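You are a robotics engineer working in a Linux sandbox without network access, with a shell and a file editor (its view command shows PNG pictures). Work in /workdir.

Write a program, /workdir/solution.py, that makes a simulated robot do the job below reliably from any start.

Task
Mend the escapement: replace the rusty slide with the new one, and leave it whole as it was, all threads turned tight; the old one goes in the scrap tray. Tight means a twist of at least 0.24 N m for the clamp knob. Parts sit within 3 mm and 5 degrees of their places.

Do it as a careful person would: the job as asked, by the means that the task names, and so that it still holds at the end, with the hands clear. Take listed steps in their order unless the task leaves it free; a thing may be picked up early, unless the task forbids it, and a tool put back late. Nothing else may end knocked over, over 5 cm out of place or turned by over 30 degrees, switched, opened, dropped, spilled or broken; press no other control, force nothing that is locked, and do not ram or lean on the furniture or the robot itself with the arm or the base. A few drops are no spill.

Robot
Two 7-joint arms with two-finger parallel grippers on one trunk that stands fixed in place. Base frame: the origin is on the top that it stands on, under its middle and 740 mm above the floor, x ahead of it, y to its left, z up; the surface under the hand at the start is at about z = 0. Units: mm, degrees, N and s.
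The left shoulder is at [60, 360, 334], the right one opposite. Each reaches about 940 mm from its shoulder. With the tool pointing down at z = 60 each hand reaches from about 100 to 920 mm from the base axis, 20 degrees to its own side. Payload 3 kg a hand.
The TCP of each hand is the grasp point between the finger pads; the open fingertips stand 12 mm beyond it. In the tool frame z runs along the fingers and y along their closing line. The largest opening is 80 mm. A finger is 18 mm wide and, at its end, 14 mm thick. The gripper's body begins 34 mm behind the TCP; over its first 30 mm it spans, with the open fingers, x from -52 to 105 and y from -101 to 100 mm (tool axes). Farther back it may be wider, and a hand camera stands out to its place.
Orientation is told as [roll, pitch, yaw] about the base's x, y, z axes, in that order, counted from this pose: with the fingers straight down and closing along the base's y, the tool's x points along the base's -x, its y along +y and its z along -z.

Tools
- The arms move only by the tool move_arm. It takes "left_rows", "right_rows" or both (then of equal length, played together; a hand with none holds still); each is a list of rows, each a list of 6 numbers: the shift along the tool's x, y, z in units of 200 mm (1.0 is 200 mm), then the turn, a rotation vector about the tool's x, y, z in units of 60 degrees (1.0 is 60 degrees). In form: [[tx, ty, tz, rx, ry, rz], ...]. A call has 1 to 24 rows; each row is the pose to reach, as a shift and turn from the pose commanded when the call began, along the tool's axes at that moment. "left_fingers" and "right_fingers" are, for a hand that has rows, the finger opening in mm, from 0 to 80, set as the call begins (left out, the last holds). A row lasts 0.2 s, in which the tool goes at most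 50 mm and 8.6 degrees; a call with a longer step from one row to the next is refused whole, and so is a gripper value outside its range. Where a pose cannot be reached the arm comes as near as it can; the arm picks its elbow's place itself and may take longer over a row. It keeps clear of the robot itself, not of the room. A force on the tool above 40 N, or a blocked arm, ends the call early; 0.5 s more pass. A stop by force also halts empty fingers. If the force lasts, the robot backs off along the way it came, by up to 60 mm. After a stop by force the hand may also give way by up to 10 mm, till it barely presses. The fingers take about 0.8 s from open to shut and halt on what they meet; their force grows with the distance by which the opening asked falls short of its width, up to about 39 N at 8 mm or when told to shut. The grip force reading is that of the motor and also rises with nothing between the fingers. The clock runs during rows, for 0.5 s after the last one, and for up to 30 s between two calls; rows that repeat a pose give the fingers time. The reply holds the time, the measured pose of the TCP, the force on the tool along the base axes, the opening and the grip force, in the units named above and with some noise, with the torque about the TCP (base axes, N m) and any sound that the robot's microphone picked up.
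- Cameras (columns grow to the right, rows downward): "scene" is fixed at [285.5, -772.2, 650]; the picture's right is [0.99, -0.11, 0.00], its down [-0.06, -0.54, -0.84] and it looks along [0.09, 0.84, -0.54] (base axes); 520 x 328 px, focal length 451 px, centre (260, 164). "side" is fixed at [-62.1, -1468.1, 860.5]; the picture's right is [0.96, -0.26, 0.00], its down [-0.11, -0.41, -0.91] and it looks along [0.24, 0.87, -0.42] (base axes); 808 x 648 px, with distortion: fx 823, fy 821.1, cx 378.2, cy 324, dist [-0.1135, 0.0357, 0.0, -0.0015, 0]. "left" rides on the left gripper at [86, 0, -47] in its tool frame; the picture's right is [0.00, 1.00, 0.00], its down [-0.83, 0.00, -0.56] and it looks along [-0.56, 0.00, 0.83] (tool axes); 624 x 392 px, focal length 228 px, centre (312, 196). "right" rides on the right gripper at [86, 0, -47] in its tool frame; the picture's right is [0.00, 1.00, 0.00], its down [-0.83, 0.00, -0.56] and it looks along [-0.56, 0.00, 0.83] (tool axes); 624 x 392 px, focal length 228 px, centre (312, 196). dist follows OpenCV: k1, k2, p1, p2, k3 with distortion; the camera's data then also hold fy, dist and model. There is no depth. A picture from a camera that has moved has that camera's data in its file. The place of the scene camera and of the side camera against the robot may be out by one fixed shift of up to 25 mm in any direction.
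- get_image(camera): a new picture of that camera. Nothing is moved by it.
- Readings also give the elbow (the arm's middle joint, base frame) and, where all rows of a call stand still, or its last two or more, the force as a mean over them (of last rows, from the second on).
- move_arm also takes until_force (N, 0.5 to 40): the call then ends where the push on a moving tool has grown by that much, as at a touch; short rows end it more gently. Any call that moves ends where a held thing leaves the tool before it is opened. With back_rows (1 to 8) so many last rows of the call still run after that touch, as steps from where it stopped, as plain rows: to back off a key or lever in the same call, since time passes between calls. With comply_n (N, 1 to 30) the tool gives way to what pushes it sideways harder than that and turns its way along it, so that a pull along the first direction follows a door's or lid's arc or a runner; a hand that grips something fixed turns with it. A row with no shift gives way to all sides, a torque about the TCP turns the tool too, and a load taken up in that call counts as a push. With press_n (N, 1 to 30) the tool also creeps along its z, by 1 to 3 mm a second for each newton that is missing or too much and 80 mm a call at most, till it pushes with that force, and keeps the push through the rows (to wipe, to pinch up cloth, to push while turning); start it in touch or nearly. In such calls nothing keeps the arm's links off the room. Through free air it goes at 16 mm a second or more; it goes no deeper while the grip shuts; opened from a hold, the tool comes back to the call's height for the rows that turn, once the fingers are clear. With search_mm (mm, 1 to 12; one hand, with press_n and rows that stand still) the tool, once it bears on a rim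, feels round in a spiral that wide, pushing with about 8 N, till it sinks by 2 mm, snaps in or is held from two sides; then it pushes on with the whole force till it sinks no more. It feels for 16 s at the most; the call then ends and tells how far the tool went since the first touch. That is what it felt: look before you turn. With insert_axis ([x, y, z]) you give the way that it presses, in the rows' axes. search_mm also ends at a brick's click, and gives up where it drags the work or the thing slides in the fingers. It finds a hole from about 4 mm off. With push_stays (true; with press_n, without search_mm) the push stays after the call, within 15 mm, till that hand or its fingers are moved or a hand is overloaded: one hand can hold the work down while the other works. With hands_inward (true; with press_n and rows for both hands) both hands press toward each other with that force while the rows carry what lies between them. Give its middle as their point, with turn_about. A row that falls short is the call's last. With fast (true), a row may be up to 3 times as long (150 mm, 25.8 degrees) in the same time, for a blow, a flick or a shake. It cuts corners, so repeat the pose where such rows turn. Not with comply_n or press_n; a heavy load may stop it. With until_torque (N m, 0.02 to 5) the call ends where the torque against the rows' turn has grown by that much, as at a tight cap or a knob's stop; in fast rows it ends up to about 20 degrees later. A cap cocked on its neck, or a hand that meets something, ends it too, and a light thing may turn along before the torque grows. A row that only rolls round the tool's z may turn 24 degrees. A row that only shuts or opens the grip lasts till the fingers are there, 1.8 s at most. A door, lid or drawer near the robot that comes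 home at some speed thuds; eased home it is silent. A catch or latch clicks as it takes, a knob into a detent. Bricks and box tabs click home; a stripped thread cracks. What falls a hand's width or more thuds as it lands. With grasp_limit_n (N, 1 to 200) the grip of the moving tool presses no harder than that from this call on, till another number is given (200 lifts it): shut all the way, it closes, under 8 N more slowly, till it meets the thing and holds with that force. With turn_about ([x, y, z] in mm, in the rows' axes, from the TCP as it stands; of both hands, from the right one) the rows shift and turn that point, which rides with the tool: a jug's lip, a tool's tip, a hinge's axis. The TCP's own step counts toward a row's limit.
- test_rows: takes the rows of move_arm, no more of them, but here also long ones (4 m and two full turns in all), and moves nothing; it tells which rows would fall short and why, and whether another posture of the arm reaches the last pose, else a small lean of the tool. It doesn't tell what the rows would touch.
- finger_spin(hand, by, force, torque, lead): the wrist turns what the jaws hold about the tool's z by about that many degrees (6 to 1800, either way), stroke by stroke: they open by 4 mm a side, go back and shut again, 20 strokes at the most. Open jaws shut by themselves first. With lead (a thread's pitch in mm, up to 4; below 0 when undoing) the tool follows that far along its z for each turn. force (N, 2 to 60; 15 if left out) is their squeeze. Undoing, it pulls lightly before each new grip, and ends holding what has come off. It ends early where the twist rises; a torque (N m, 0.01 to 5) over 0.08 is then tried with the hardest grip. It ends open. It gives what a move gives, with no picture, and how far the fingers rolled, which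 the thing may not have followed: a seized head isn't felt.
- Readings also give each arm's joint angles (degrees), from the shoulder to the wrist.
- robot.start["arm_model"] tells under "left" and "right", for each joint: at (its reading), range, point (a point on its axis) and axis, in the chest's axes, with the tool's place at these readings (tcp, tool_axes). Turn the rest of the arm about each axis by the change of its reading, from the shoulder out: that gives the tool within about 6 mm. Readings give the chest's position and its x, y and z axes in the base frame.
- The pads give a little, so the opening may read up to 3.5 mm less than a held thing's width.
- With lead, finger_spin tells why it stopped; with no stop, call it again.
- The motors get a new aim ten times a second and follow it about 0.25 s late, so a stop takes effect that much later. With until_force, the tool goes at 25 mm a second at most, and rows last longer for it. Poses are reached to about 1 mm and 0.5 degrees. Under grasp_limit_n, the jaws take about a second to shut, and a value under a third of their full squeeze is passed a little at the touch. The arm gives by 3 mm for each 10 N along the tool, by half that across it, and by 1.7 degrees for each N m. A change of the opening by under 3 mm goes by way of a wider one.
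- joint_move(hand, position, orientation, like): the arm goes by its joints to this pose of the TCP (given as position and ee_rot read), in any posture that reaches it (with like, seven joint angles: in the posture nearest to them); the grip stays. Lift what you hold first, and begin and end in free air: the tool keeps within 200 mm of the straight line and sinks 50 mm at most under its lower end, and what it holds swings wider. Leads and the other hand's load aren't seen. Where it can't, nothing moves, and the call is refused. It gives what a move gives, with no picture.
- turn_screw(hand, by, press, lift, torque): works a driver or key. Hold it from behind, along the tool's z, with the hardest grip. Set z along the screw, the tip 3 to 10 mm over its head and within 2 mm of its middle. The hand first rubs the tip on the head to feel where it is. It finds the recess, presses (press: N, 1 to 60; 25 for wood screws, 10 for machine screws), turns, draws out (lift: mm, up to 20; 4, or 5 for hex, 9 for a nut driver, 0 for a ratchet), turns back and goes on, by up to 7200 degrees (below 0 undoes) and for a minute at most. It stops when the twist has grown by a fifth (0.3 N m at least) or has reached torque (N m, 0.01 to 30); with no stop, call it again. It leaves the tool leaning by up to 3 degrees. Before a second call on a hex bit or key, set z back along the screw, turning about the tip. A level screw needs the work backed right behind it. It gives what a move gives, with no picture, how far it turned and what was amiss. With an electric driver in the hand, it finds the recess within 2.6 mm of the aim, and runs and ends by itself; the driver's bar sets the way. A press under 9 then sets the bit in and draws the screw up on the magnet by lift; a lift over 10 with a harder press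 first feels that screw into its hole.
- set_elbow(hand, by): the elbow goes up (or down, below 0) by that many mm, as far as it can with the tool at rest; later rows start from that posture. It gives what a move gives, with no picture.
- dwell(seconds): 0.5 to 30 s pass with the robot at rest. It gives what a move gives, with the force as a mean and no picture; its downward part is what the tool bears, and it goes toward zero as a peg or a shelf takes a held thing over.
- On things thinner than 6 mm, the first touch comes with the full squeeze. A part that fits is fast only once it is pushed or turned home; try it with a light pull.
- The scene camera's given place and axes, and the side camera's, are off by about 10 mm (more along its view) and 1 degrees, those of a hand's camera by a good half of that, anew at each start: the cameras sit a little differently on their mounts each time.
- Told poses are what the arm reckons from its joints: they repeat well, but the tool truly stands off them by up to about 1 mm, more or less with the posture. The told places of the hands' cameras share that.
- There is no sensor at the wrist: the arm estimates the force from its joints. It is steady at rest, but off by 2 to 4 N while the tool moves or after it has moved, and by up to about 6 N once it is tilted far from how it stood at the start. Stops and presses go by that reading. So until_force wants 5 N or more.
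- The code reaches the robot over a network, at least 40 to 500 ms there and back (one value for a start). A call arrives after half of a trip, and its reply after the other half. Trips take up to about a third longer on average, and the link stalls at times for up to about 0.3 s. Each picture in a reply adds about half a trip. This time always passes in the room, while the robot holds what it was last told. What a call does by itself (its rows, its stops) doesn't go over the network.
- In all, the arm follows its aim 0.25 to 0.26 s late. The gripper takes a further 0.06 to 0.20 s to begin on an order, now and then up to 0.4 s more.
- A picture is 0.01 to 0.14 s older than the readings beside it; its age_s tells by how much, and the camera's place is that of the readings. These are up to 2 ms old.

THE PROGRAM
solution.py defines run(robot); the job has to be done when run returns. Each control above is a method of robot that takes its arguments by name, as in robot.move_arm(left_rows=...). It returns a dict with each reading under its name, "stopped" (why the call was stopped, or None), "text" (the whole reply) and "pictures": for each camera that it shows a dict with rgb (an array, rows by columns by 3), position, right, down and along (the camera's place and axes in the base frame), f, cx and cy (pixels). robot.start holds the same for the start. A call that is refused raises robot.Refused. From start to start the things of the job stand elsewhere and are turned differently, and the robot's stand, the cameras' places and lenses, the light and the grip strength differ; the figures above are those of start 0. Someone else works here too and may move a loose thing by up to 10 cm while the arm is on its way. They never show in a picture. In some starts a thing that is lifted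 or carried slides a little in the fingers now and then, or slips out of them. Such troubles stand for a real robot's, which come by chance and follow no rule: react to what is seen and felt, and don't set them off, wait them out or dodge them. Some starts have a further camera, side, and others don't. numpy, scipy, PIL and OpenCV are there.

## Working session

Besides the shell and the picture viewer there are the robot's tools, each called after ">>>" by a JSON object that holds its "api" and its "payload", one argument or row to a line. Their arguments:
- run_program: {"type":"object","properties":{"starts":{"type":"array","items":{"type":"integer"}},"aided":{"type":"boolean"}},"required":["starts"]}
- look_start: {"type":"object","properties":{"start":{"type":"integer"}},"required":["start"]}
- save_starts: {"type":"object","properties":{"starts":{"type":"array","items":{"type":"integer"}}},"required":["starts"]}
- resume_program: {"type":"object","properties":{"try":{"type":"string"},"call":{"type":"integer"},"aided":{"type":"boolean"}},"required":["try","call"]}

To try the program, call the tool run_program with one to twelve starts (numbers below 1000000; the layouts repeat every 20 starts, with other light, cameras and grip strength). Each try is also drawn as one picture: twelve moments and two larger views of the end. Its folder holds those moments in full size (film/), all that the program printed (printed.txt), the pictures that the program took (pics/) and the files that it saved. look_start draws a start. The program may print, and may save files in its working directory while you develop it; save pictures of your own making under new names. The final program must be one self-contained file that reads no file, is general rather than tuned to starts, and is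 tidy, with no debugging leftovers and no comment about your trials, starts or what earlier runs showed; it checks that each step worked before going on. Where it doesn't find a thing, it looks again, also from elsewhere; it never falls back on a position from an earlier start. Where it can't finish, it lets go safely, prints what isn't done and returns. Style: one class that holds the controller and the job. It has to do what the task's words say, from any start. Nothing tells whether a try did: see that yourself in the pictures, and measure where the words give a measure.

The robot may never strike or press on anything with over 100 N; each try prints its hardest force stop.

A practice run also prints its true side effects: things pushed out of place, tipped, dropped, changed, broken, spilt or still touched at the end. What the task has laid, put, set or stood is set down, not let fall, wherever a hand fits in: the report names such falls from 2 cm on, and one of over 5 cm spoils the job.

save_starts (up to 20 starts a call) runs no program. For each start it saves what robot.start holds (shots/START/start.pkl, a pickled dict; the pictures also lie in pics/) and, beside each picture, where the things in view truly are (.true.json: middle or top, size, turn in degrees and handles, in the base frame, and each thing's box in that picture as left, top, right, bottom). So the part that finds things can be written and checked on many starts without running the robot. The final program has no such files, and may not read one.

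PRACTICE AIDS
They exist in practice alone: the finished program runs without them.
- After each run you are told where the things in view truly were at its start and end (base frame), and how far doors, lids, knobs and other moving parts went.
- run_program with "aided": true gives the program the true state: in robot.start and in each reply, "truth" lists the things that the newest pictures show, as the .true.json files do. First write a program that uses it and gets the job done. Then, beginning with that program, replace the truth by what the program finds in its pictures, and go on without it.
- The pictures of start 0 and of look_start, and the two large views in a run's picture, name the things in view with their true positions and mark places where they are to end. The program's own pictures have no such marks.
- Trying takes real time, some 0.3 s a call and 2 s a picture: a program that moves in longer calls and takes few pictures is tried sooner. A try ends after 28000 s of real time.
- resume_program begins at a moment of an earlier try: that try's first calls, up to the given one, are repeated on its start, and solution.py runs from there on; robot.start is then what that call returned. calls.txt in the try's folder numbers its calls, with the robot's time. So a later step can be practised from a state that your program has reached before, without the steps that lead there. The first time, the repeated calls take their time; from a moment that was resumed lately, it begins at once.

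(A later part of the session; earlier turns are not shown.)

View /workdir/v/scenes0.png

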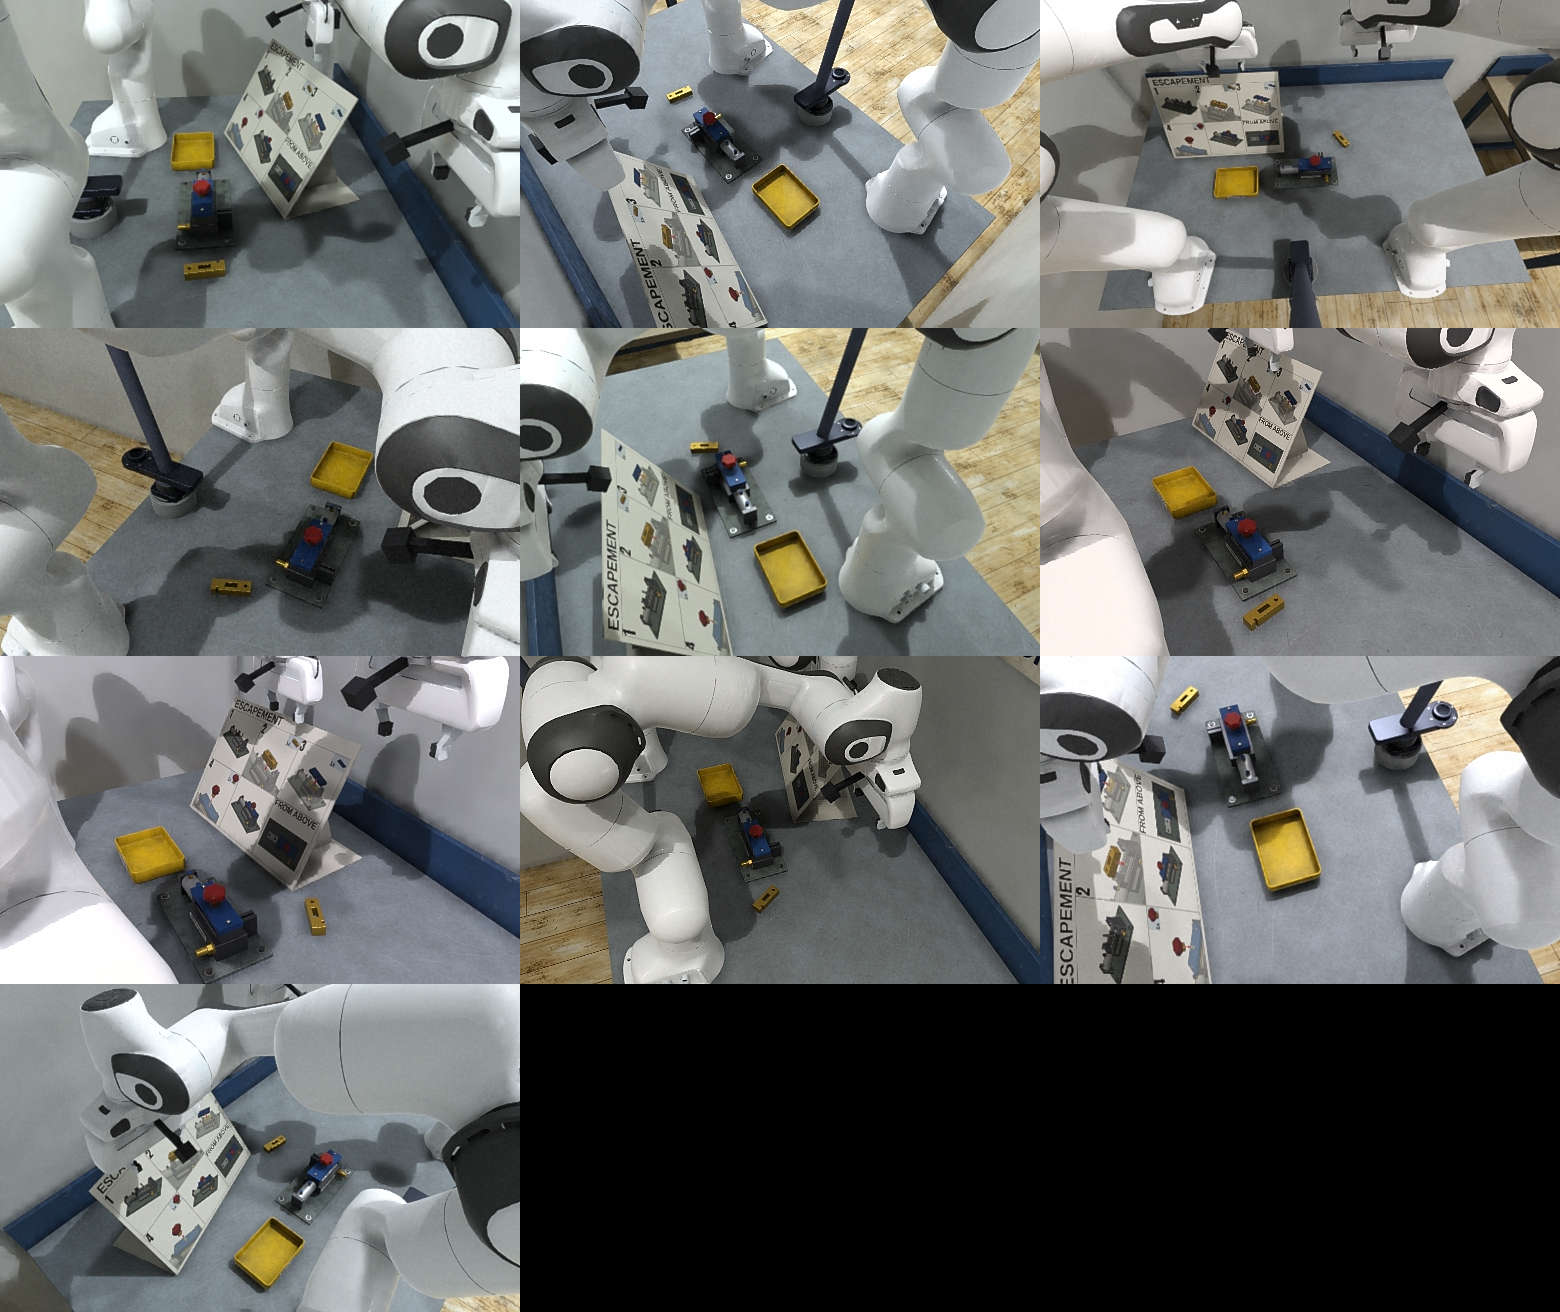

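View /workdir/v/scenes1.png

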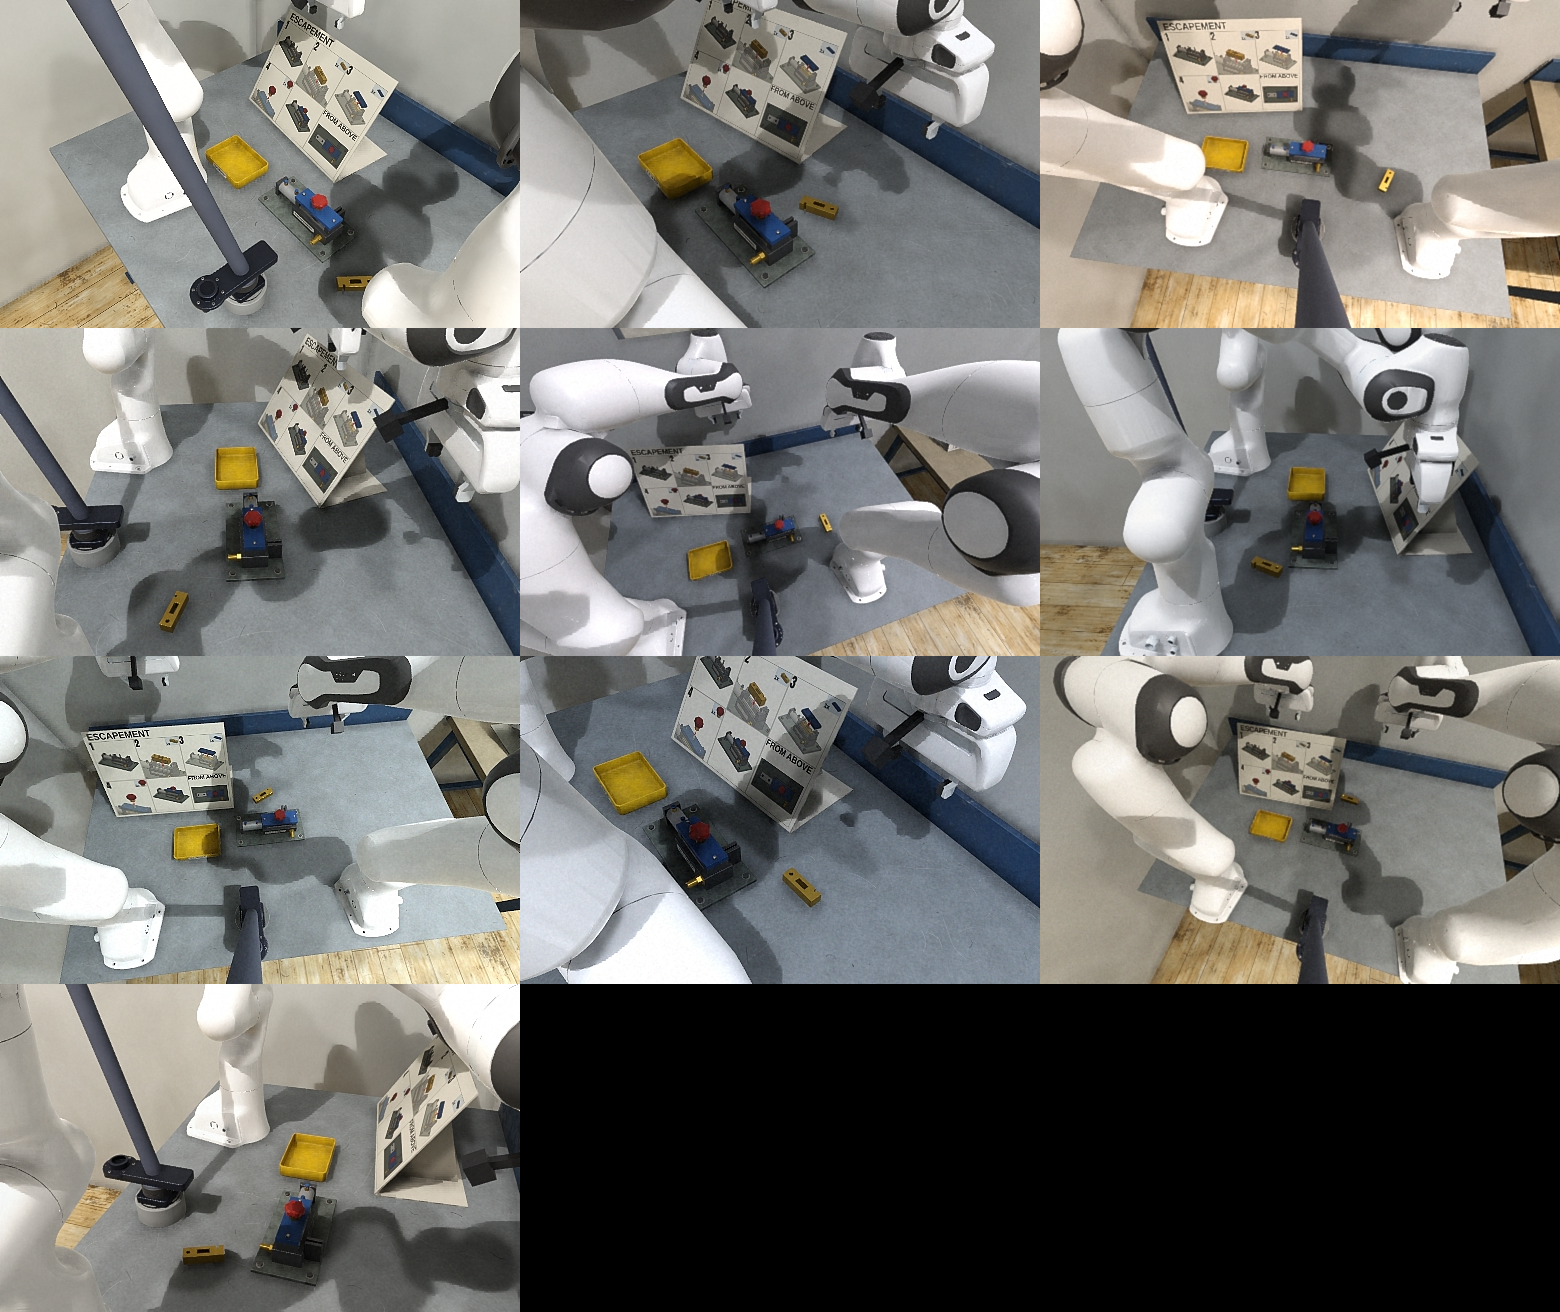

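```bash
cd /workdir; mkdir -p dev; cat > dev/base.py <<'EOF'
import numpy as np, cv2, json, pickle
from scipy.spatial.transform import Rotation as Rot
R0 = np.diag([-1.0, 1.0, -1.0])
def rpy(r, p, y):
    return Rot.from_euler('xyz', [r, p, y], degrees=True).as_matrix() @ R0
class B:
    def __init__(s, robot):
        s.r = robot; s.last = dict(robot.start); s.n = 0
    def upd(s, rep, show=False):
        s.last.update(rep); s.rep = rep
        if show: print(rep['text'])
        return rep
    def pose(s, h):
        return np.array(s.last[h+'_position'], float), rpy(*s.last[h+'_ee_rot'])
    def brief(s, h, tag=''):
        L = s.last
        print(tag, 't', L['t'], 'p', L[h+'_position'], 'r', L[h+'_ee_rot'], 'F', L[h+'_force'], 'T', L[h+'_ft_torque'], 'op', L[h+'_opening'], 'gf', L[h+'_gripper_force'], 'j', L[h+'_joint angles'], 'stop', s.rep.get('stopped'))
    def move(s, h, p=None, R=None, f=None, step=40, rstep=8, hold=0, **kw):
        while True:
            p0, Rc = s.pose(h)
            pt = p0 if p is None else np.array(p, float)
            Rt = Rc if R is None else R
            d = Rc.T @ (pt - p0); w = Rot.from_matrix(Rc.T @ Rt).as_rotvec(degrees=True)
            n = max(1, int(np.ceil(max(np.linalg.norm(d)/step, np.linalg.norm(w)/rstep))))
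            m = min(n, 24 - hold)
            rows = [list(np.r_[d/200, w/60]*(i+1)/n) for i in range(m)]
            if m == n: rows += [rows[-1]]*hold
            a = {h+'_rows': [[float(x) for x in r] for r in rows]}
            if f is not None: a[h+'_fingers'] = f
            rep = s.upd(s.r.move_arm(**a, **kw))
            if m == n or rep['stopped']: break
        s.brief(h, 'move')
        return rep
    def snap(s, cam, name):
        rep = s.r.get_image(camera=cam)
        pic = rep['pictures'][cam]
        cv2.imwrite(name+'.png', np.ascontiguousarray(pic['rgb'][:, :, ::-1]))
        pickle.dump({'pic': pic, 'last': {k: v for k, v in s.last.items() if k not in ('pictures',)}, 'truth': rep.get('truth')}, open(name+'.pkl', 'wb'))
        return pic
    def camat(s, h, cam_pos, R, **kw):
        return s.move(h, np.array(cam_pos) - R @ np.array([86, 0, -47.]), R, **kw)
    def lookat(s, h, tgt, R, dist, **kw):
        al = R @ np.array([-0.56, 0, 0.83])
        return s.camat(h, np.array(tgt) - al*dist, R, **kw)
EOF
cat > dev/e1.py <<'EOF'
def run(robot):
    b = B(robot)
    print([k for k in dir(robot) if not k.startswith('_')])
    print(robot.start.get('truth'))
    K = np.array([240, -20, 70.])
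    rep = b.move('left', [400, 400, 450], rpy(0,0,0))
    print(rep['text']); print(rep.keys(), rep['pictures'].keys())
    b.move('right', [330, -150, 300], rpy(0,0,0))
    b.snap('right', 'a0')
    b.lookat('right', K, rpy(0,0,0), 200); b.snap('right', 'a1')
    b.lookat('right', K, rpy(0,30,0), 180); b.snap('right', 'a2')
    b.lookat('right', K, rpy(0,0,90), 200); b.snap('right', 'a3')
    b.lookat('right', K, rpy(0,0,90), 155); b.snap('right', 'a4')
    b.lookat('right', K, rpy(0,0,0), 160); b.snap('right', 'a5')
    b.lookat('right', K, rpy(0,0,-90), 160); b.snap('right', 'a6')
    b.move('right', [240,-100,250], rpy(0,0,0))
    b.move('right', [240,-170,200], rpy(0,0,0))
    S = np.array([241,-173,10.])
    b.lookat('right', S, rpy(0,0,0), 140); b.snap('right', 'a7')
    b.lookat('right', S, rpy(0,0,90), 140); b.snap('right', 'a8')
    b.move('right', [240,-170,250], rpy(0,0,0))
    # leaflet
    L = np.array([430, 190, 135.])
    b.lookat('left', L+[0,0,60], rpy(0,-20,15), 300); b.snap('left', 'l0')
    b.lookat('left', L+[0,0,0], rpy(0,-20,15), 240); b.snap('left', 'l1')
EOF
cat dev/base.py dev/e1.py > solution.py
```

```text
(no output)
```

>>> {"api": "run_program", "payload": {
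  "starts": [0],
  "aided": true
}}

```text
start 0: the program ran to its end; ended at 37 s after 26 calls; force stops 0; side effects: none; picture: runs/002_start0/film.png
truly, at the start (base frame, mm): new slide middle [241.0, -173.0, 10.0], turned 3.0 degrees; cover plate middle [240.0, -20.0, 68.0], turned -90.0 degrees; clamp knob middle [240.0, -20.0, 87.0], turned -90.0 degrees; scrap tray top [210.0, 260.0, 4.0], turned -90.0 degrees; leaflet middle [447.0, 195.0, 133.0], turned -74.0 degrees; scrap tray middle [210.0, 260.0, 15.0], turned -90.0 degrees
truly, at the end (base frame, mm): new slide middle [241.0, -173.0, 10.0], turned 3.0 degrees; cover plate middle [240.0, -20.0, 68.0], turned -90.0 degrees; clamp knob middle [240.0, -20.0, 87.0], turned -90.0 degrees; leaflet middle [447.0, 195.0, 133.0], turned -74.0 degrees; scrap tray middle [210.0, 260.0, 15.0], turned -90.0 degrees
elbow', "left joints allow a turn about the tool's z of", 'chest position', 'chest axes', 'truth', 'pictures']) dict_keys([])
move t 4.5 p [329.6, -150.7, 299.4] r [-0.2, -0.2, -0.1] F [0.6, -1.9, -1.1] T [0.27, 0.2, -0.18] op 80.0 gf 0.2 j [17.1, -37.7, 20.4, 157.0, 14.0, 59.6, 26.4] stop None
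move t 6.7 p [213.2, -19.6, 190.4] r [0.0, 0.1, -0.1] F [-1.4, -1.7, -0.1] T [0.13, -0.1, -0.14] op 80.0 gf 0.2 j [25.9, -20.7, 43.6, 159.0, 23.1, 38.6, 49.2] stop None
move t 8.5 p [278.9, -19.9, 165.7] r [0.4, 30.3, 0.3] F [1.3, -0.7, -0.6] T [0.16, 0.31, -0.03] op 80.0 gf 0.1 j [17.9, 3.5, 30.9, 141.2, 24.5, 58.8, 31.8] stop None
move t 11.8 p [240.2, -46.1, 189.4] r [-0.2, 0.1, 90.5] F [0.4, -1.0, 0.7] T [0.21, 0.39, 0.07] op 80.0 gf 0.1 j [32.4, -20.1, 30.9, 161.5, 16.6, 37.1, -42.2] stop None
move t 13.1 p [240.3, -19.9, 151.7] r [-0.1, 0.3, 89.8] F [-0.9, -0.9, 0.4] T [0.12, 0.02, -0.16] op 80.0 gf 0.0 j [28.6, -8.6, 35.6, 158.6, 9.8, 29.0, -34.6] stop None
move t 16.4 p [236.3, -20.4, 155.5] r [0.1, 0.1, -0.4] F [0.7, -1.4, 1.5] T [0.17, 0.28, -0.01] op 80.0 gf 0.0 j [18.8, -11.5, 47.0, 158.8, 17.1, 30.1, 50.8] stop None
move t 19.7 p [239.9, -16.7, 155.8] r [-0.1, -0.1, -90.0] F [1.0, -2.5, 0.6] T [0.27, 0.17, 0.06] op 80.0 gf 0.1 j [-10.6, -29.2, 80.2, 155.0, 47.2, 41.1, 119.0] stop None
move t 23.0 p [240.1, -100.6, 250.1] r [0.5, 0.0, 0.5] F [-1.5, -1.7, -0.4] T [0.31, 0.01, -0.15] op 80.0 gf 0.0 j [19.7, -44.5, 38.5, 164.4, 31.8, 57.1, 30.4] stop None
move t 24.4 p [239.1, -170.1, 199.5] r [-0.2, 0.0, -0.2] F [-0.3, -1.2, -0.4] T [0.2, 0.2, -0.14] op 80.0 gf 0.0 j [2.1, -64.3, 58.3, 173.9, 55.8, 67.6, 8.0] stop None
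move t 25.8 p [249.0, -173.3, 79.3] r [-0.2, 0.2, -0.2] F [-1.0, -0.5, 1.7] T [0.11, 0.0, -0.02] op 80.0 gf 0.0 j [-19.3, -60.9, 96.8, 170.8, 91.3, 60.4, -8.4] stop None
move t 29.3 p [241.5, -165.0, 79.5] r [-0.3, 0.1, 90.2] F [-0.3, -1.4, 2.0] T [0.11, 0.21, 0.02] op 80.0 gf 0.0 j [-16.4, -62.0, 97.1, 171.0, 92.1, 61.0, -96.3] stop None
move t 32.6 p [239.4, -171.0, 250.1] r [0.4, -0.1, -0.4] F [-1.0, -1.5, 0.8] T [0.24, -0.02, -0.23] op 80.0 gf 0.0 j [-10.2, -84.7, 57.7, 168.7, 57.7, 90.6, -0.3] stop None
move t 34.9 p [288.6, 152.5, 356.7] r [0.1, -20.1, 15.0] F [0.6, 0.7, 1.3] T [-0.27, 0.31, 0.04] op 80.0 gf 0.0 j [16.4, -61.2, 31.8, 162.0, 13.5, 62.2, 46.3] stop None
move t 36.5 p [335.2, 164.2, 262.1] r [0.0, -20.0, 15.0] F [1.0, -0.4, 1.8] T [-0.23, 0.26, 0.15] op 80.0 gf 0.1 j [10.6, -45.8, 37.0, 169.4, 14.6, 39.0, 45.5] stop None
```

```bash
cd /workdir; ls -R runs/002_start0 | head -80; head -c 5000 runs/002_start0/printed.txt; cat runs/002_start0/calls.txt | cut -c1-200 | head
```

```text
runs/002_start0:
a0.pkl
a0.png
a1.pkl
a1.png
a2.pkl
a2.png
a3.pkl
a3.png
a4.pkl
a4.png
a5.pkl
a5.png
a6.pkl
a6.png
a7.pkl
a7.png
a8.pkl
a8.png
calls.txt
film
film.png
l0.pkl
l0.png
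l1.pkl
l1.png
pics
printed.txt
solution.py

runs/002_start0/film:
00_0s.png
01_7s.png
02_7s.png
03_12s.png
04_12s.png
05_20s.png
06_20s.png
07_26s.png
08_26s.png
09_33s.png
10_33s.png
11_37s.png

runs/002_start0/pics:
000_left.json
000_left.png
000_right.json
000_right.png
000_scene.json
000_scene.png
000_side.json
000_side.png
003_right.json
003_right.png
006_right.json
006_right.png
008_right.json
008_right.png
011_right.json
011_right.png
013_right.json
013_right.png
015_right.json
015_right.png
018_right.json
018_right.png
023_right.json
023_right.png
025_right.json
025_right.png
029_left.json
029_left.png
031_left.json
031_left.png
['Refused', 'start']
[{'name': 'new slide', 'centre': [241.0, -173.0, 10.0], 'size': [76.0, 24.0, 20.0], 'yaw': 3.0, 'tilt': 0, 'foot_top_z': [0.0, 20.0]}, {'name': 'cover plate', 'centre': [240.0, -20.0, 68.0], 'size': [116.0, 42.0, 10.0], 'yaw': -90.0, 'tilt': 0, 'foot_top_z': [63.0, 73.0]}, {'name': 'clamp knob', 'centre': [240.0, -20.0, 87.0], 'size': [36.0, 36.0, 29.0], 'yaw': -90.0, 'tilt': 0, 'foot_top_z': [72.0, 101.0]}, {'name': 'scrap tray', 'top': [210.0, 260.0, 4.0], 'size': [142.0, 102.0], 'yaw': -90.0}, {'name': 'leaflet', 'centre': [447.0, 195.0, 133.0], 'size': [420.0, 193.0, 265.0], 'yaw': -74.0, 'tilt': 0, 'foot_top_z': [0.0, 265.0]}, {'name': 'scrap tray', 'centre': [210.0, 260.0, 15.0], 'size': [150.0, 110.0, 30.0], 'yaw': -90.0, 'tilt': 0, 'foot_top_z': [0.0, 30.0]}]
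move t 2.0 p [399.7, 400.5, 450.1] r [-0.2, -0.2, 0.0] F [0.3, -0.1, 0.0] T [0.09, 0.02, -0.06] op 80.0 gf 0.1 j [4.9, -40.3, -8.7, 137.8, -5.5, 82.0, -1.0] stop None
t: 2.0
left_position: [399.7, 400.5, 450.1]
left_ee_rot: [-0.2, -0.2, 0.0]
left_force: [0.3, -0.1, 0.0]
left_ft_torque: [0.09, 0.02, -0.06]
left_opening: 80.0
left_gripper_force: 0.1
left_joint angles: [4.9, -40.3, -8.7, 137.8, -5.5, 82.0, -1.0]
left_elbow: [-80.1, 385.0, 628.1]
right_position: [572.7, -359.8, 308.4]
right_ee_rot: [0.0, 0.0, 0.0]
right_force: [0.7, -0.5, 0.5]
right_ft_torque: [0.2, 0.2, 0.02]
right_opening: 80.0
right_gripper_force: 0.0
right_joint angles: [-1.3, -4.4, 1.3, 127.4, 0.1, 57.0, -0.1]
right_elbow: [118.0, -358.9, 655.1]
left joints allow a turn about the tool's z of: [270.0, -190.0]
chest position: [-0.0, 0.0, 334.1]
chest axes: [[1.0, 0.0001, 0.0], [-0.0001, 1.0, 0.0], [0.0, 0.0, 1.0]]
dict_keys(['stopped', 'text', 't', 'left_position', 'left_ee_rot', 'left_force', 'left_ft_torque', 'left_opening', 'left_gripper_force', 'left_joint angles', 'left_elbow', 'right_position', 'right_ee_rot', 'right_force', 'right_ft_torque', 'right_opening', 'right_gripper_force', 'right_joint angles', 'right_elbow', "left joints allow a turn about the tool's z of", 'chest position', 'chest axes', 'truth', 'pictures']) dict_keys([])
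move t 4.5 p [329.6, -150.7, 299.4] r [-0.2, -0.2, -0.1] F [0.6, -1.9, -1.1] T [0.27, 0.2, -0.18] op 80.0 gf 0.2 j [17.1, -37.7, 20.4, 157.0, 14.0, 59.6, 26.4] stop None
move t 6.7 p [213.2, -19.6, 190.4] r [0.0, 0.1, -0.1] F [-1.4, -1.7, -0.1] T [0.13, -0.1, -0.14] op 80.0 gf 0.2 j [25.9, -20.7, 43.6, 159.0, 23.1, 38.6, 49.2] stop None
move t 8.5 p [278.9, -19.9, 165.7] r [0.4, 30.3, 0.3] F [1.3, -0.7, -0.6] T [0.16, 0.31, -0.03] op 80.0 gf 0.1 j [17.9, 3.5, 30.9, 141.2, 24.5, 58.8, 31.8] stop None
move t 11.8 p [240.2, -46.1, 189.4] r [-0.2, 0.1, 90.5] F [0.4, -1.0, 0.7] T [0.21, 0.39, 0.07] op 80.0 gf 0.1 j [32.4, -20.1, 30.9, 161.5, 16.6, 37.1, -42.2] stop None
move t 13.1 p [240.3, -19.9, 151.7] r [-0.1, 0.3, 89.8] F [-0.9, -0.9, 0.4] T [0.12, 0.02, -0.16] op 80.0 gf 0.0 j [28.6, -8.6, 35.6, 158.6, 9.8, 29.0, -34.6] stop None
move t 16.4 p [236.3, -20.4, 155.5] r [0.1, 0.1, -0.4] F [0.7, -1.4, 1.5] T [0.17, 0.28, -0.01] op 80.0 gf 0.0 j [18.8, -11.5, 47.0, 158.8, 17.1, 30.1, 50.8] stop None
move t 19.7 p [239.9, -16.7, 155.8] r [-0.1, -0.1, -90.0] F [1.0, -2.5, 0.6] T [0.27, 0.17, 0.06] op 80.0 gf 0.1 j [-10.6, -29.2, 80.2, 155.0, 47.2, 41.1, 119.0] stop None
move t 23.0 p [240.1, -100.6, 250.1] r [0.5, 0.0, 0.5] F [-1.5, -1.7, -0.4] T [0.31, 0.01, -0.15] op 80.0 gf 0.0 j [19.7, -44.5, 38.5, 164.4, 31.8, 57.1, 30.4] stop None
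move t 24.4 p [239.1, -170.1, 199.5] r [-0.2, 0.0, -0.2] F [-0.3, -1.2, -0.4] T [0.2, 0.2, -0.14] op 80.0 gf 0.0 j [2.1, -64.3, 58.3, 173.9, 55.8, 67.6, 8.0] stop None
move t 25.8 p [249.0, -173.3, 79.3] r [-0.2, 0.2, -0.2] F [-1.0, -0.5, 1.7] T [0.11, 0.0, -0.02] op 80.0 gf 0.0 j [-19.3, -60.9, 96.8, 170.8, 91.3, 60.4, -8.4] stop None
move t 29.3 p [241.5, -165.0, 79.5] r [-0.3, 0.1, 90.2] F [-0.3, -1.4, 2.0] T [0.11, 0.21, 0.02] op 80.0 gf 0.0 j [-16.4, -62.0, 97.1, 171.0, 92.1, 61.0, -96.3] stop None
move t 32.6 p [239.4, -171.0, 250.1] r [0.4, -0.1, -0.4] F [-1.0, -1.5, 0.8] T [0.24, -0.02, -0.23] op 80.0 gf 0.0 j [-10.2, -84.7, 57.7, 168.7, 57.7, 90.6, -0.3] stop None
move t 34.9 p [288.6, 152.5, 356.7] r [0.1, -20.1, 15.0] F [0.6, 0.7, 1.3] T [-0.27, 0.31, 0.04] op 80.0 gf 0.0 j [16.4, -61.2, 31.8, 162.0, 13.5, 62.2, 46.3] stop None
move t 36.5 p [335.2, 164.2, 262.1] r [0.0, -20.0, 15.0] F [1.0, -0.4, 1.8] T [-0.23, 0.26, 0.15] op 80.0 gf 0.1 j [10.6, -45.8, 37.0, 169.4, 14.6, 39.0, 45.5] stop None
1 2.0 s move_arm
2 4.5 s move_arm
3 4.6 s get_image
4 6.7 s move_arm
5 6.8 s get_image
6 8.5 s move_arm
7 8.6 s get_image
8 11.8 s move_arm
9 11.9 s get_image
10 13.1 s move_arm
```

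View /workdir/runs/002_start0/film.png

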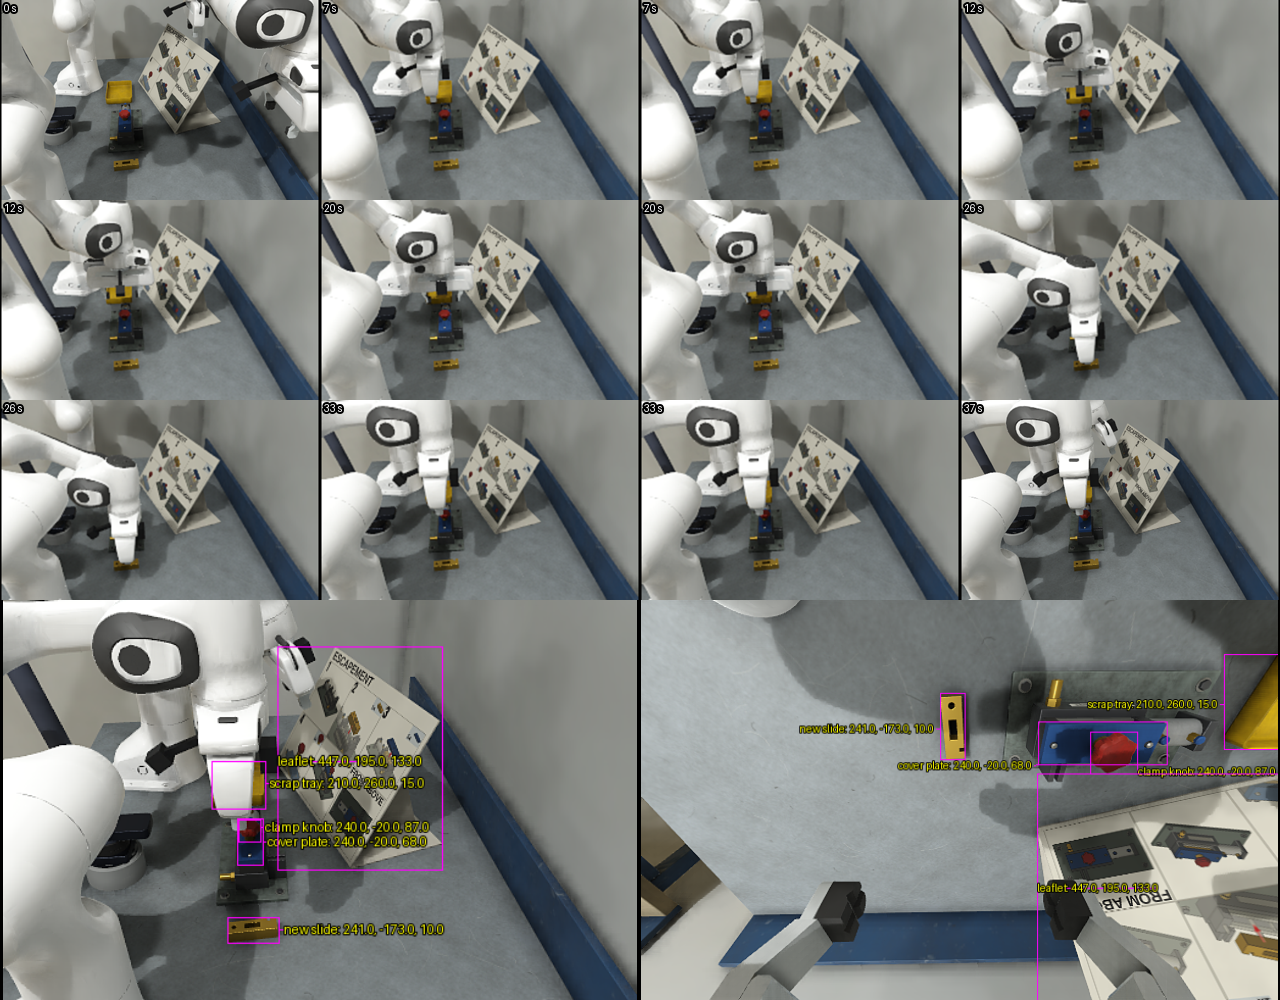

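```bash
cd /workdir; cat > dev/mont.py <<'EOF'
import sys, cv2, numpy as np
# usage: mont.py out cols scale [crop x0,y0,x1,y1|-] [rot] files...
out, cols, sc, crop, rot = sys.argv[1], int(sys.argv[2]), float(sys.argv[3]), sys.argv[4], int(sys.argv[5])
ims = []
for f in sys.argv[6:]:
    im = cv2.imread(f)
    if crop != '-':
        x0, y0, x1, y1 = map(int, crop.split(',')); im = im[y0:y1, x0:x1]
    if rot: im = im[::-1, ::-1]
    im = cv2.resize(im, None, fx=sc, fy=sc, interpolation=cv2.INTER_CUBIC)
    cv2.putText(im, '/'.join(f.split('/')[-2:]), (3, 14), 0, 0.45, (0, 255, 255), 1)
    ims.append(im)
h = max(i.shape[0] for i in ims); w = max(i.shape[1] for i in ims)
rows = (len(ims)+cols-1)//cols
M = np.zeros((h*rows, w*cols, 3), np.uint8)
for k, i in enumerate(ims):
    M[k//cols*h:k//cols*h+i.shape[0], k%cols*w:k%cols*w+i.shape[1]] = i
cv2.imwrite(out, M)
EOF
R=runs/002_start0; python3 dev/mont.py v/l.png 1 2.2 - 1 $R/l1.png; python3 dev/mont.py v/a.png 2 1.6 100,40,560,330 0 $R/a2.png $R/a4.png $R/a5.png $R/a6.png $R/a7.png $R/a8.png
```

```text
(no output)
```

View /workdir/v/l.png

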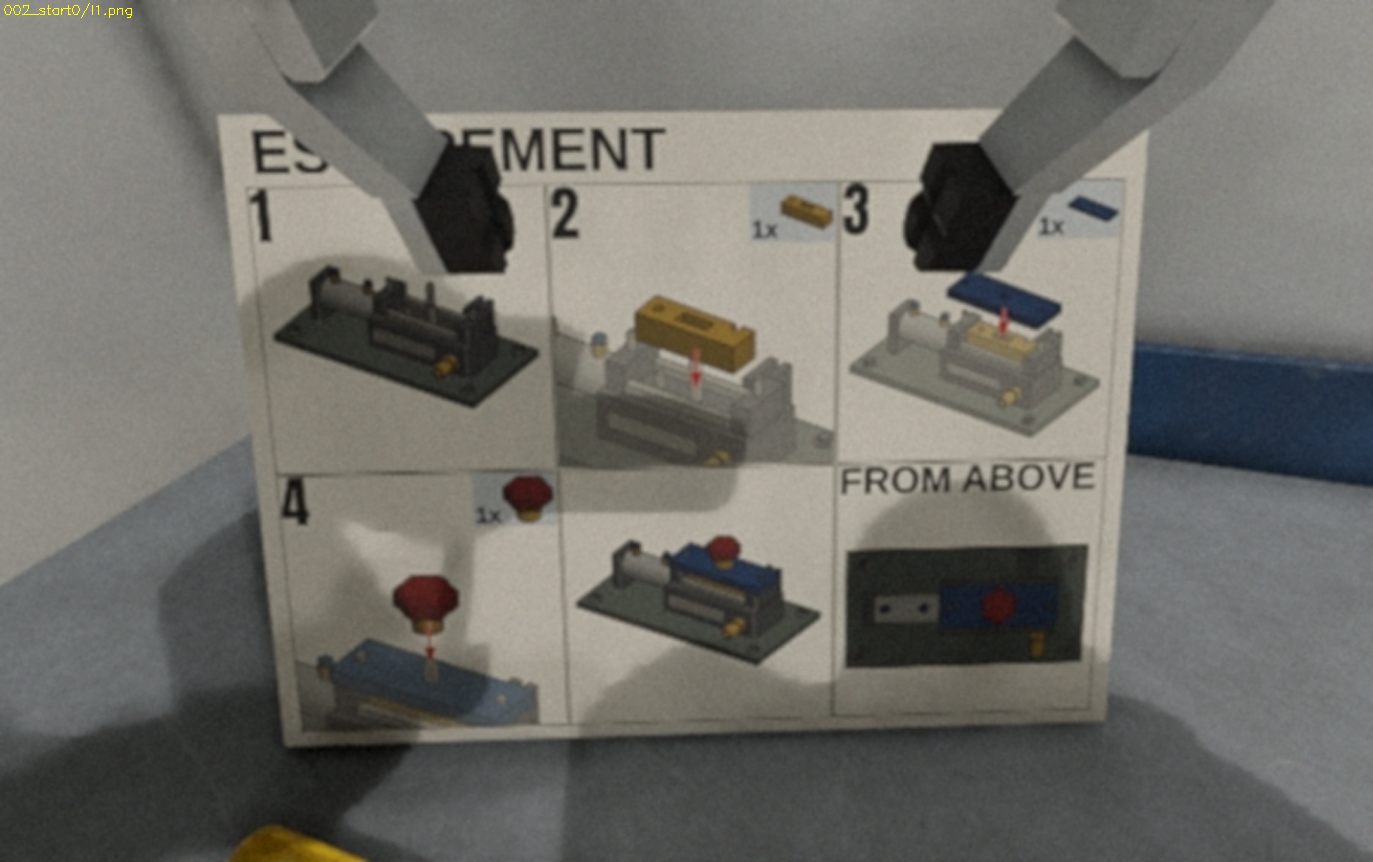

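View /workdir/v/a.png

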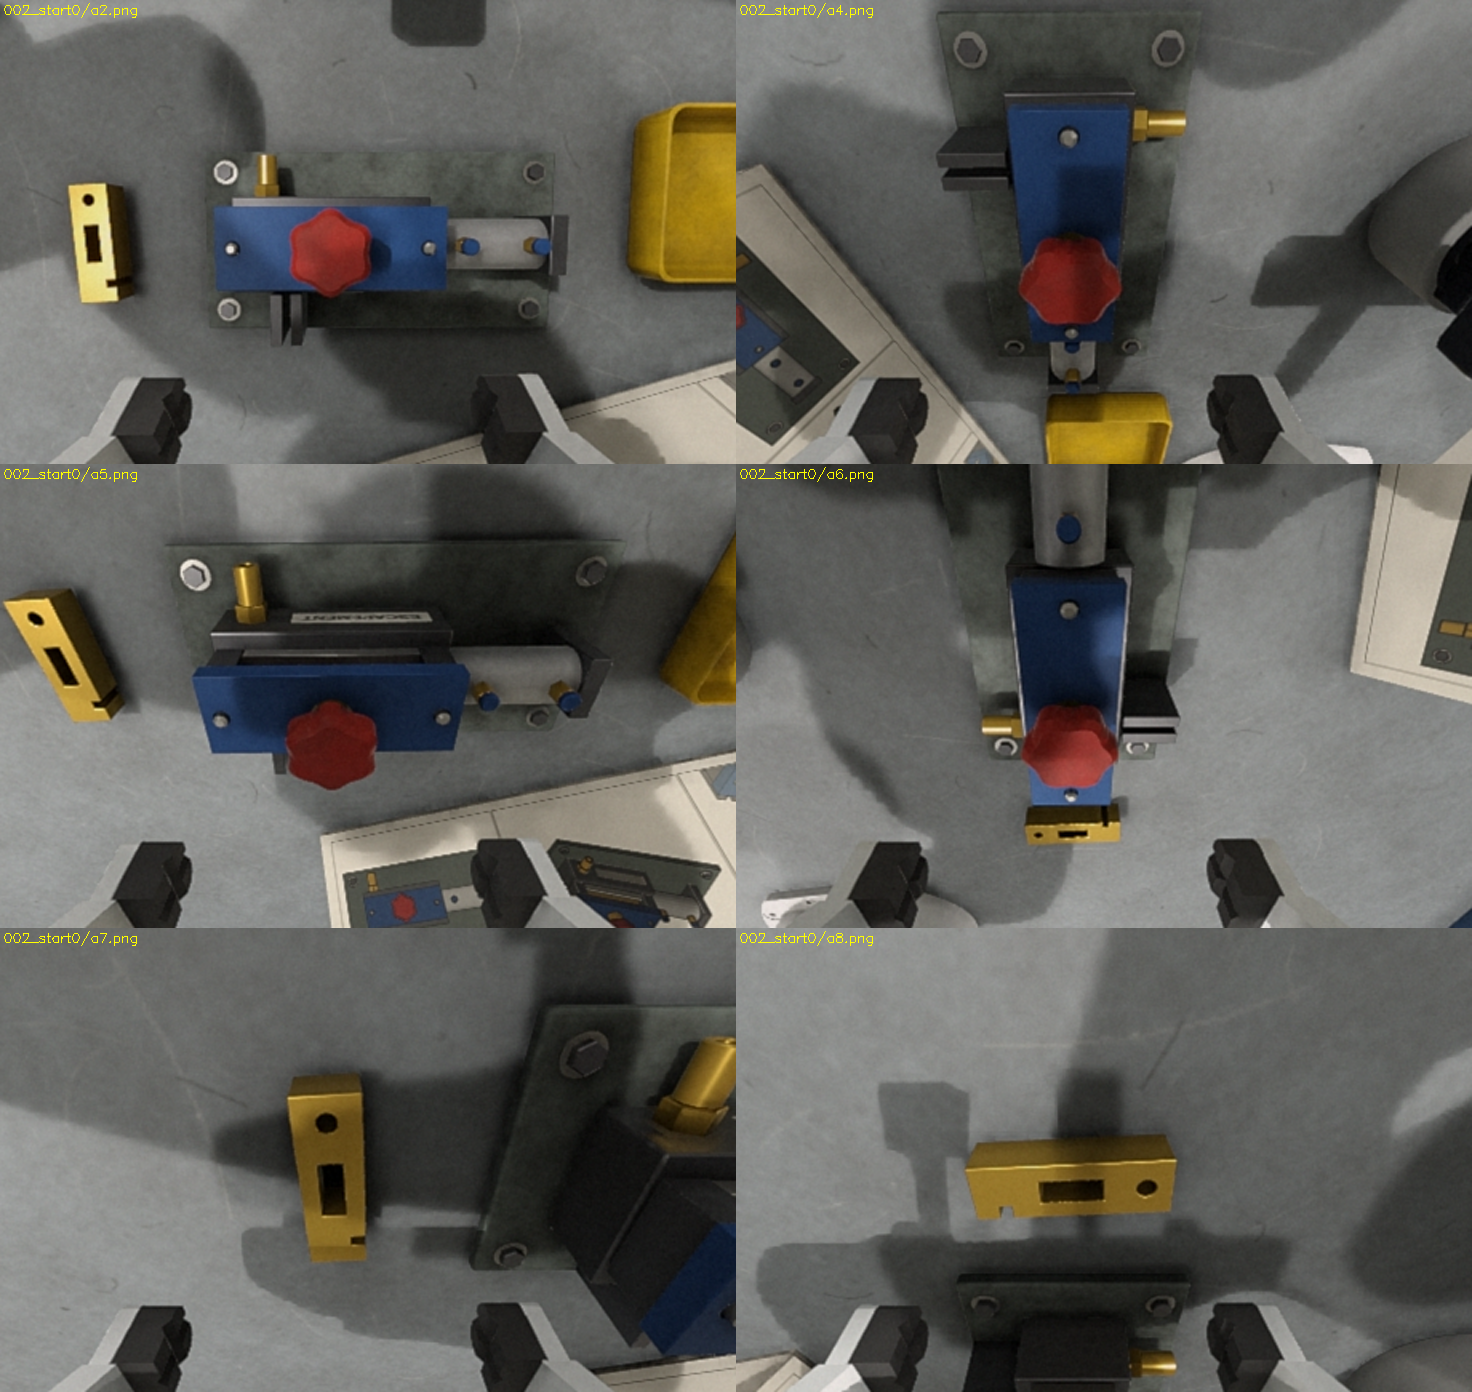

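```bash
cd /workdir; cat > dev/e2.py <<'EOF'
def tr(b):
    for t in b.last.get('truth', []):
        if t['name'] not in ('leaflet','scrap tray'): print('   ', t)
def run(robot):
    b = B(robot)
    K = np.array([240, -20, 0.])
    b.move('left', [400, 400, 450], rpy(0,0,0))
    b.move('right', [330, -150, 300], rpy(0,0,0))
    b.move('right', K+[0,0,140], rpy(0,0,90), f=56)
    b.move('right', K+[0,0,140], rpy(0,0,90))
    b.snap('right', 'a0')
    b.move('right', K+[0,0,94], rpy(0,0,90), step=15)
    b.move('right', K+[0,0,94], rpy(0,0,90), step=15)
    b.snap('right', 'a1')
    b.move('right', f=0, grasp_limit_n=20, hold=2)
    b.snap('right', 'a2'); b.snap('scene', 's2')
    rep = b.upd(robot.finger_spin(hand='right', by=-360, force=30, lead=-1.25), True)
    rep = b.upd(robot.get_image(camera='right')); tr(b)
    rep = b.upd(robot.finger_spin(hand='right', by=-1800, force=20, lead=-1.25), True)
    rep = b.upd(robot.get_image(camera='right')); tr(b)
EOF
cat dev/base.py dev/e2.py > solution.py
```

```text
(no output)
```

>>> {"api": "run_program", "payload": {
  "starts": [0],
  "aided": true
}}

```text
start 0: the program ran to its end; ended at 116 s after 15 calls; force stops 0; side effects: none; picture: runs/003_start0/film.png
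truly, at the start (base frame, mm): new slide middle [241.0, -173.0, 10.0], turned 3.0 degrees; cover plate middle [240.0, -20.0, 68.0], turned -90.0 degrees; clamp knob middle [240.0, -20.0, 87.0], turned -90.0 degrees; scrap tray top [210.0, 260.0, 4.0], turned -90.0 degrees; leaflet middle [447.0, 195.0, 133.0], turned -74.0 degrees; scrap tray middle [210.0, 260.0, 15.0], turned -90.0 degrees
truly, at the end (base frame, mm): new slide middle [241.0, -173.0, 10.0], turned 3.0 degrees; cover plate middle [240.0, -20.0, 68.0], turned -90.0 degrees; clamp knob middle [240.0, -20.0, 91.0], turned 107.0 degrees; leaflet middle [447.0, 195.0, 133.0], turned -74.0 degrees; scrap tray middle [210.0, 260.0, 15.0], turned -90.0 degrees
-0.2, 1.2, 0.4] T [0.02, 0.18, -0.08] op 35.1 gf 18.9 j [37.0, 4.3, 23.7, 158.9, -5.4, 17.2, -24.2] stop None
t: 38.9
left_position: [400.0, 400.1, 449.8]
left_ee_rot: [0.0, 0.0, 0.0]
left_force: [0.7, 0.2, -0.2]
left_mean force: [0.69, 0.15, -0.02]
left_ft_torque: [-0.21, 0.06, 0.07]
left_opening: 80.0
left_gripper_force: 0.0
left_joint angles: [4.9, -40.1, -8.6, 137.7, -5.6, 82.1, -0.9]
left_elbow: [-80.1, 384.0, 628.1]
right_position: [239.8, -20.4, 95.0]
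right_ee_rot: [-0.1, 0.1, -89.6]
right_force: [0.2, -0.5, -0.4]
right_mean force: [0.34, -0.49, -0.27]
right_ft_torque: [0.03, 0.27, -0.08]
right_opening: 54.0
right_gripper_force: 0.0
right_joint angles: [-10.8, 11.8, 65.8, 157.3, -31.6, 20.6, -185.9]
right_elbow: [170.1, -303.9, 636.0]
chest position: [-0.0, 0.0, 334.1]
chest axes: [[1.0, 0.0, 0.0], [0.0, 1.0, 0.0], [0.0, 0.0, 1.0]]
fingers rolled: -360.0
strokes: 3
    {'name': 'new slide', 'centre': [241.0, -173.0, 10.0], 'size': [76.0, 24.0, 20.0], 'yaw': 3.0, 'tilt': 0, 'foot_top_z': [0.0, 20.0]}
    {'name': 'cover plate', 'centre': [240.0, -20.0, 68.0], 'size': [116.0, 42.0, 10.0], 'yaw': -90.0, 'tilt': 0, 'foot_top_z': [63.0, 73.0]}
    {'name': 'clamp knob', 'centre': [240.0, -20.0, 88.0], 'size': [36.0, 36.0, 29.0], 'yaw': -90.0, 'tilt': 0, 'foot_top_z': [74.0, 103.0]}
t: 115.4
left_position: [400.0, 400.1, 449.8]
left_ee_rot: [0.0, 0.0, 0.0]
left_force: [1.1, -0.6, 1.1]
left_mean force: [1.18, -0.51, 1.1]
left_ft_torque: [0.03, 0.28, -0.13]
left_opening: 80.0
left_gripper_force: 0.1
left_joint angles: [4.9, -40.1, -8.6, 137.7, -5.6, 82.1, -0.9]
left_elbow: [-80.1, 384.0, 628.1]
right_position: [240.2, -21.6, 98.3]
right_ee_rot: [0.2, -0.7, -58.1]
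right_force: [0.3, -0.9, -0.2]
right_mean force: [0.24, -1.02, -0.06]
right_ft_torque: [0.15, 0.24, -0.06]
right_opening: 54.2
right_gripper_force: 0.0
right_joint angles: [-19.9, 16.7, 73.2, 156.2, -42.8, 25.0, -209.2]
right_elbow: [194.1, -325.0, 630.0]
chest position: [-0.0, 0.0, 334.1]
chest axes: [[1.0, 0.0, 0.0], [0.0, 1.0, 0.0], [0.0, 0.0, 1.0]]
fingers rolled: -930.0
strokes: 6
    {'name': 'new slide', 'centre': [241.0, -173.0, 10.0], 'size': [76.0, 24.0, 20.0], 'yaw': 3.0, 'tilt': 0, 'foot_top_z': [0.0, 20.0]}
    {'name': 'cover plate', 'centre': [240.0, -20.0, 68.0], 'size': [116.0, 42.0, 10.0], 'yaw': -90.0, 'tilt': 0, 'foot_top_z': [63.0, 73.0]}
    {'name': 'clamp knob', 'centre': [240.0, -20.0, 91.0], 'size': [36.0, 36.0, 29.0], 'yaw': 107.0, 'tilt': 0, 'foot_top_z': [77.0, 106.0]}
```

```bash
cd /workdir; R=runs/003_start0; head -8 $R/printed.txt; cat $R/calls.txt; python3 dev/mont.py v/a.png 2 1.2 - 0 $R/a0.png $R/a1.png $R/a2.png $R/s2.png
```

```text
move t 2.1 p [399.5, 400.5, 449.8] r [-0.2, -0.2, 0.0] F [0.3, 0.0, 0.3] T [0.07, 0.03, -0.06] op 80.0 gf 0.1 j [4.9, -40.3, -8.7, 137.8, -5.5, 82.0, -1.0] stop None
move t 4.5 p [329.4, -150.5, 299.7] r [-0.2, -0.2, -0.1] F [0.3, -1.8, -0.9] T [0.26, 0.14, -0.12] op 80.0 gf 0.2 j [17.1, -37.7, 20.5, 157.0, 14.0, 59.6, 26.4] stop None
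move t 7.6 p [239.7, -19.5, 141.1] r [0.1, -0.1, 90.2] F [-0.5, -0.6, -0.4] T [0.12, -0.05, -0.18] op 56.0 gf 0.0 j [38.7, -5.8, 24.6, 159.1, 5.7, 26.2, -32.1] stop None
move t 8.4 p [239.3, -20.8, 139.7] r [0.1, -0.2, 90.0] F [0.1, -0.1, -0.7] T [0.1, 0.24, -0.05] op 56.0 gf 0.1 j [38.7, -5.7, 24.6, 159.3, 5.8, 25.8, -32.1] stop None
move t 10.1 p [240.6, -19.2, 94.1] r [0.1, 0.3, 90.0] F [-0.4, 0.9, -0.3] T [-0.03, 0.05, -0.1] op 56.0 gf 0.1 j [37.2, 4.5, 23.5, 158.3, -6.1, 18.0, -23.5] stop None
move t 11.0 p [240.6, -20.3, 94.4] r [0.0, -0.2, 90.0] F [0.5, 1.0, -0.3] T [-0.02, 0.21, -0.01] op 56.0 gf 0.2 j [37.0, 4.3, 23.7, 158.9, -5.4, 17.1, -24.2] stop None
move t 13.9 p [239.8, -20.4, 94.2] r [0.1, -0.2, 90.1] F [-0.2, 1.2, 0.4] T [0.02, 0.18, -0.08] op 35.1 gf 18.9 j [37.0, 4.3, 23.7, 158.9, -5.4, 17.2, -24.2] stop None
t: 38.9
1 2.1 s move_arm
2 4.5 s move_arm
3 7.6 s move_arm
4 8.4 s move_arm
5 8.6 s get_image
6 10.1 s move_arm
7 11.0 s move_arm
8 11.1 s get_image
9 13.9 s move_arm
10 14.0 s get_image
11 14.3 s get_image
12 38.9 s finger_spin
13 39.0 s get_image
14 115.4 s finger_spin
15 115.6 s get_image
```

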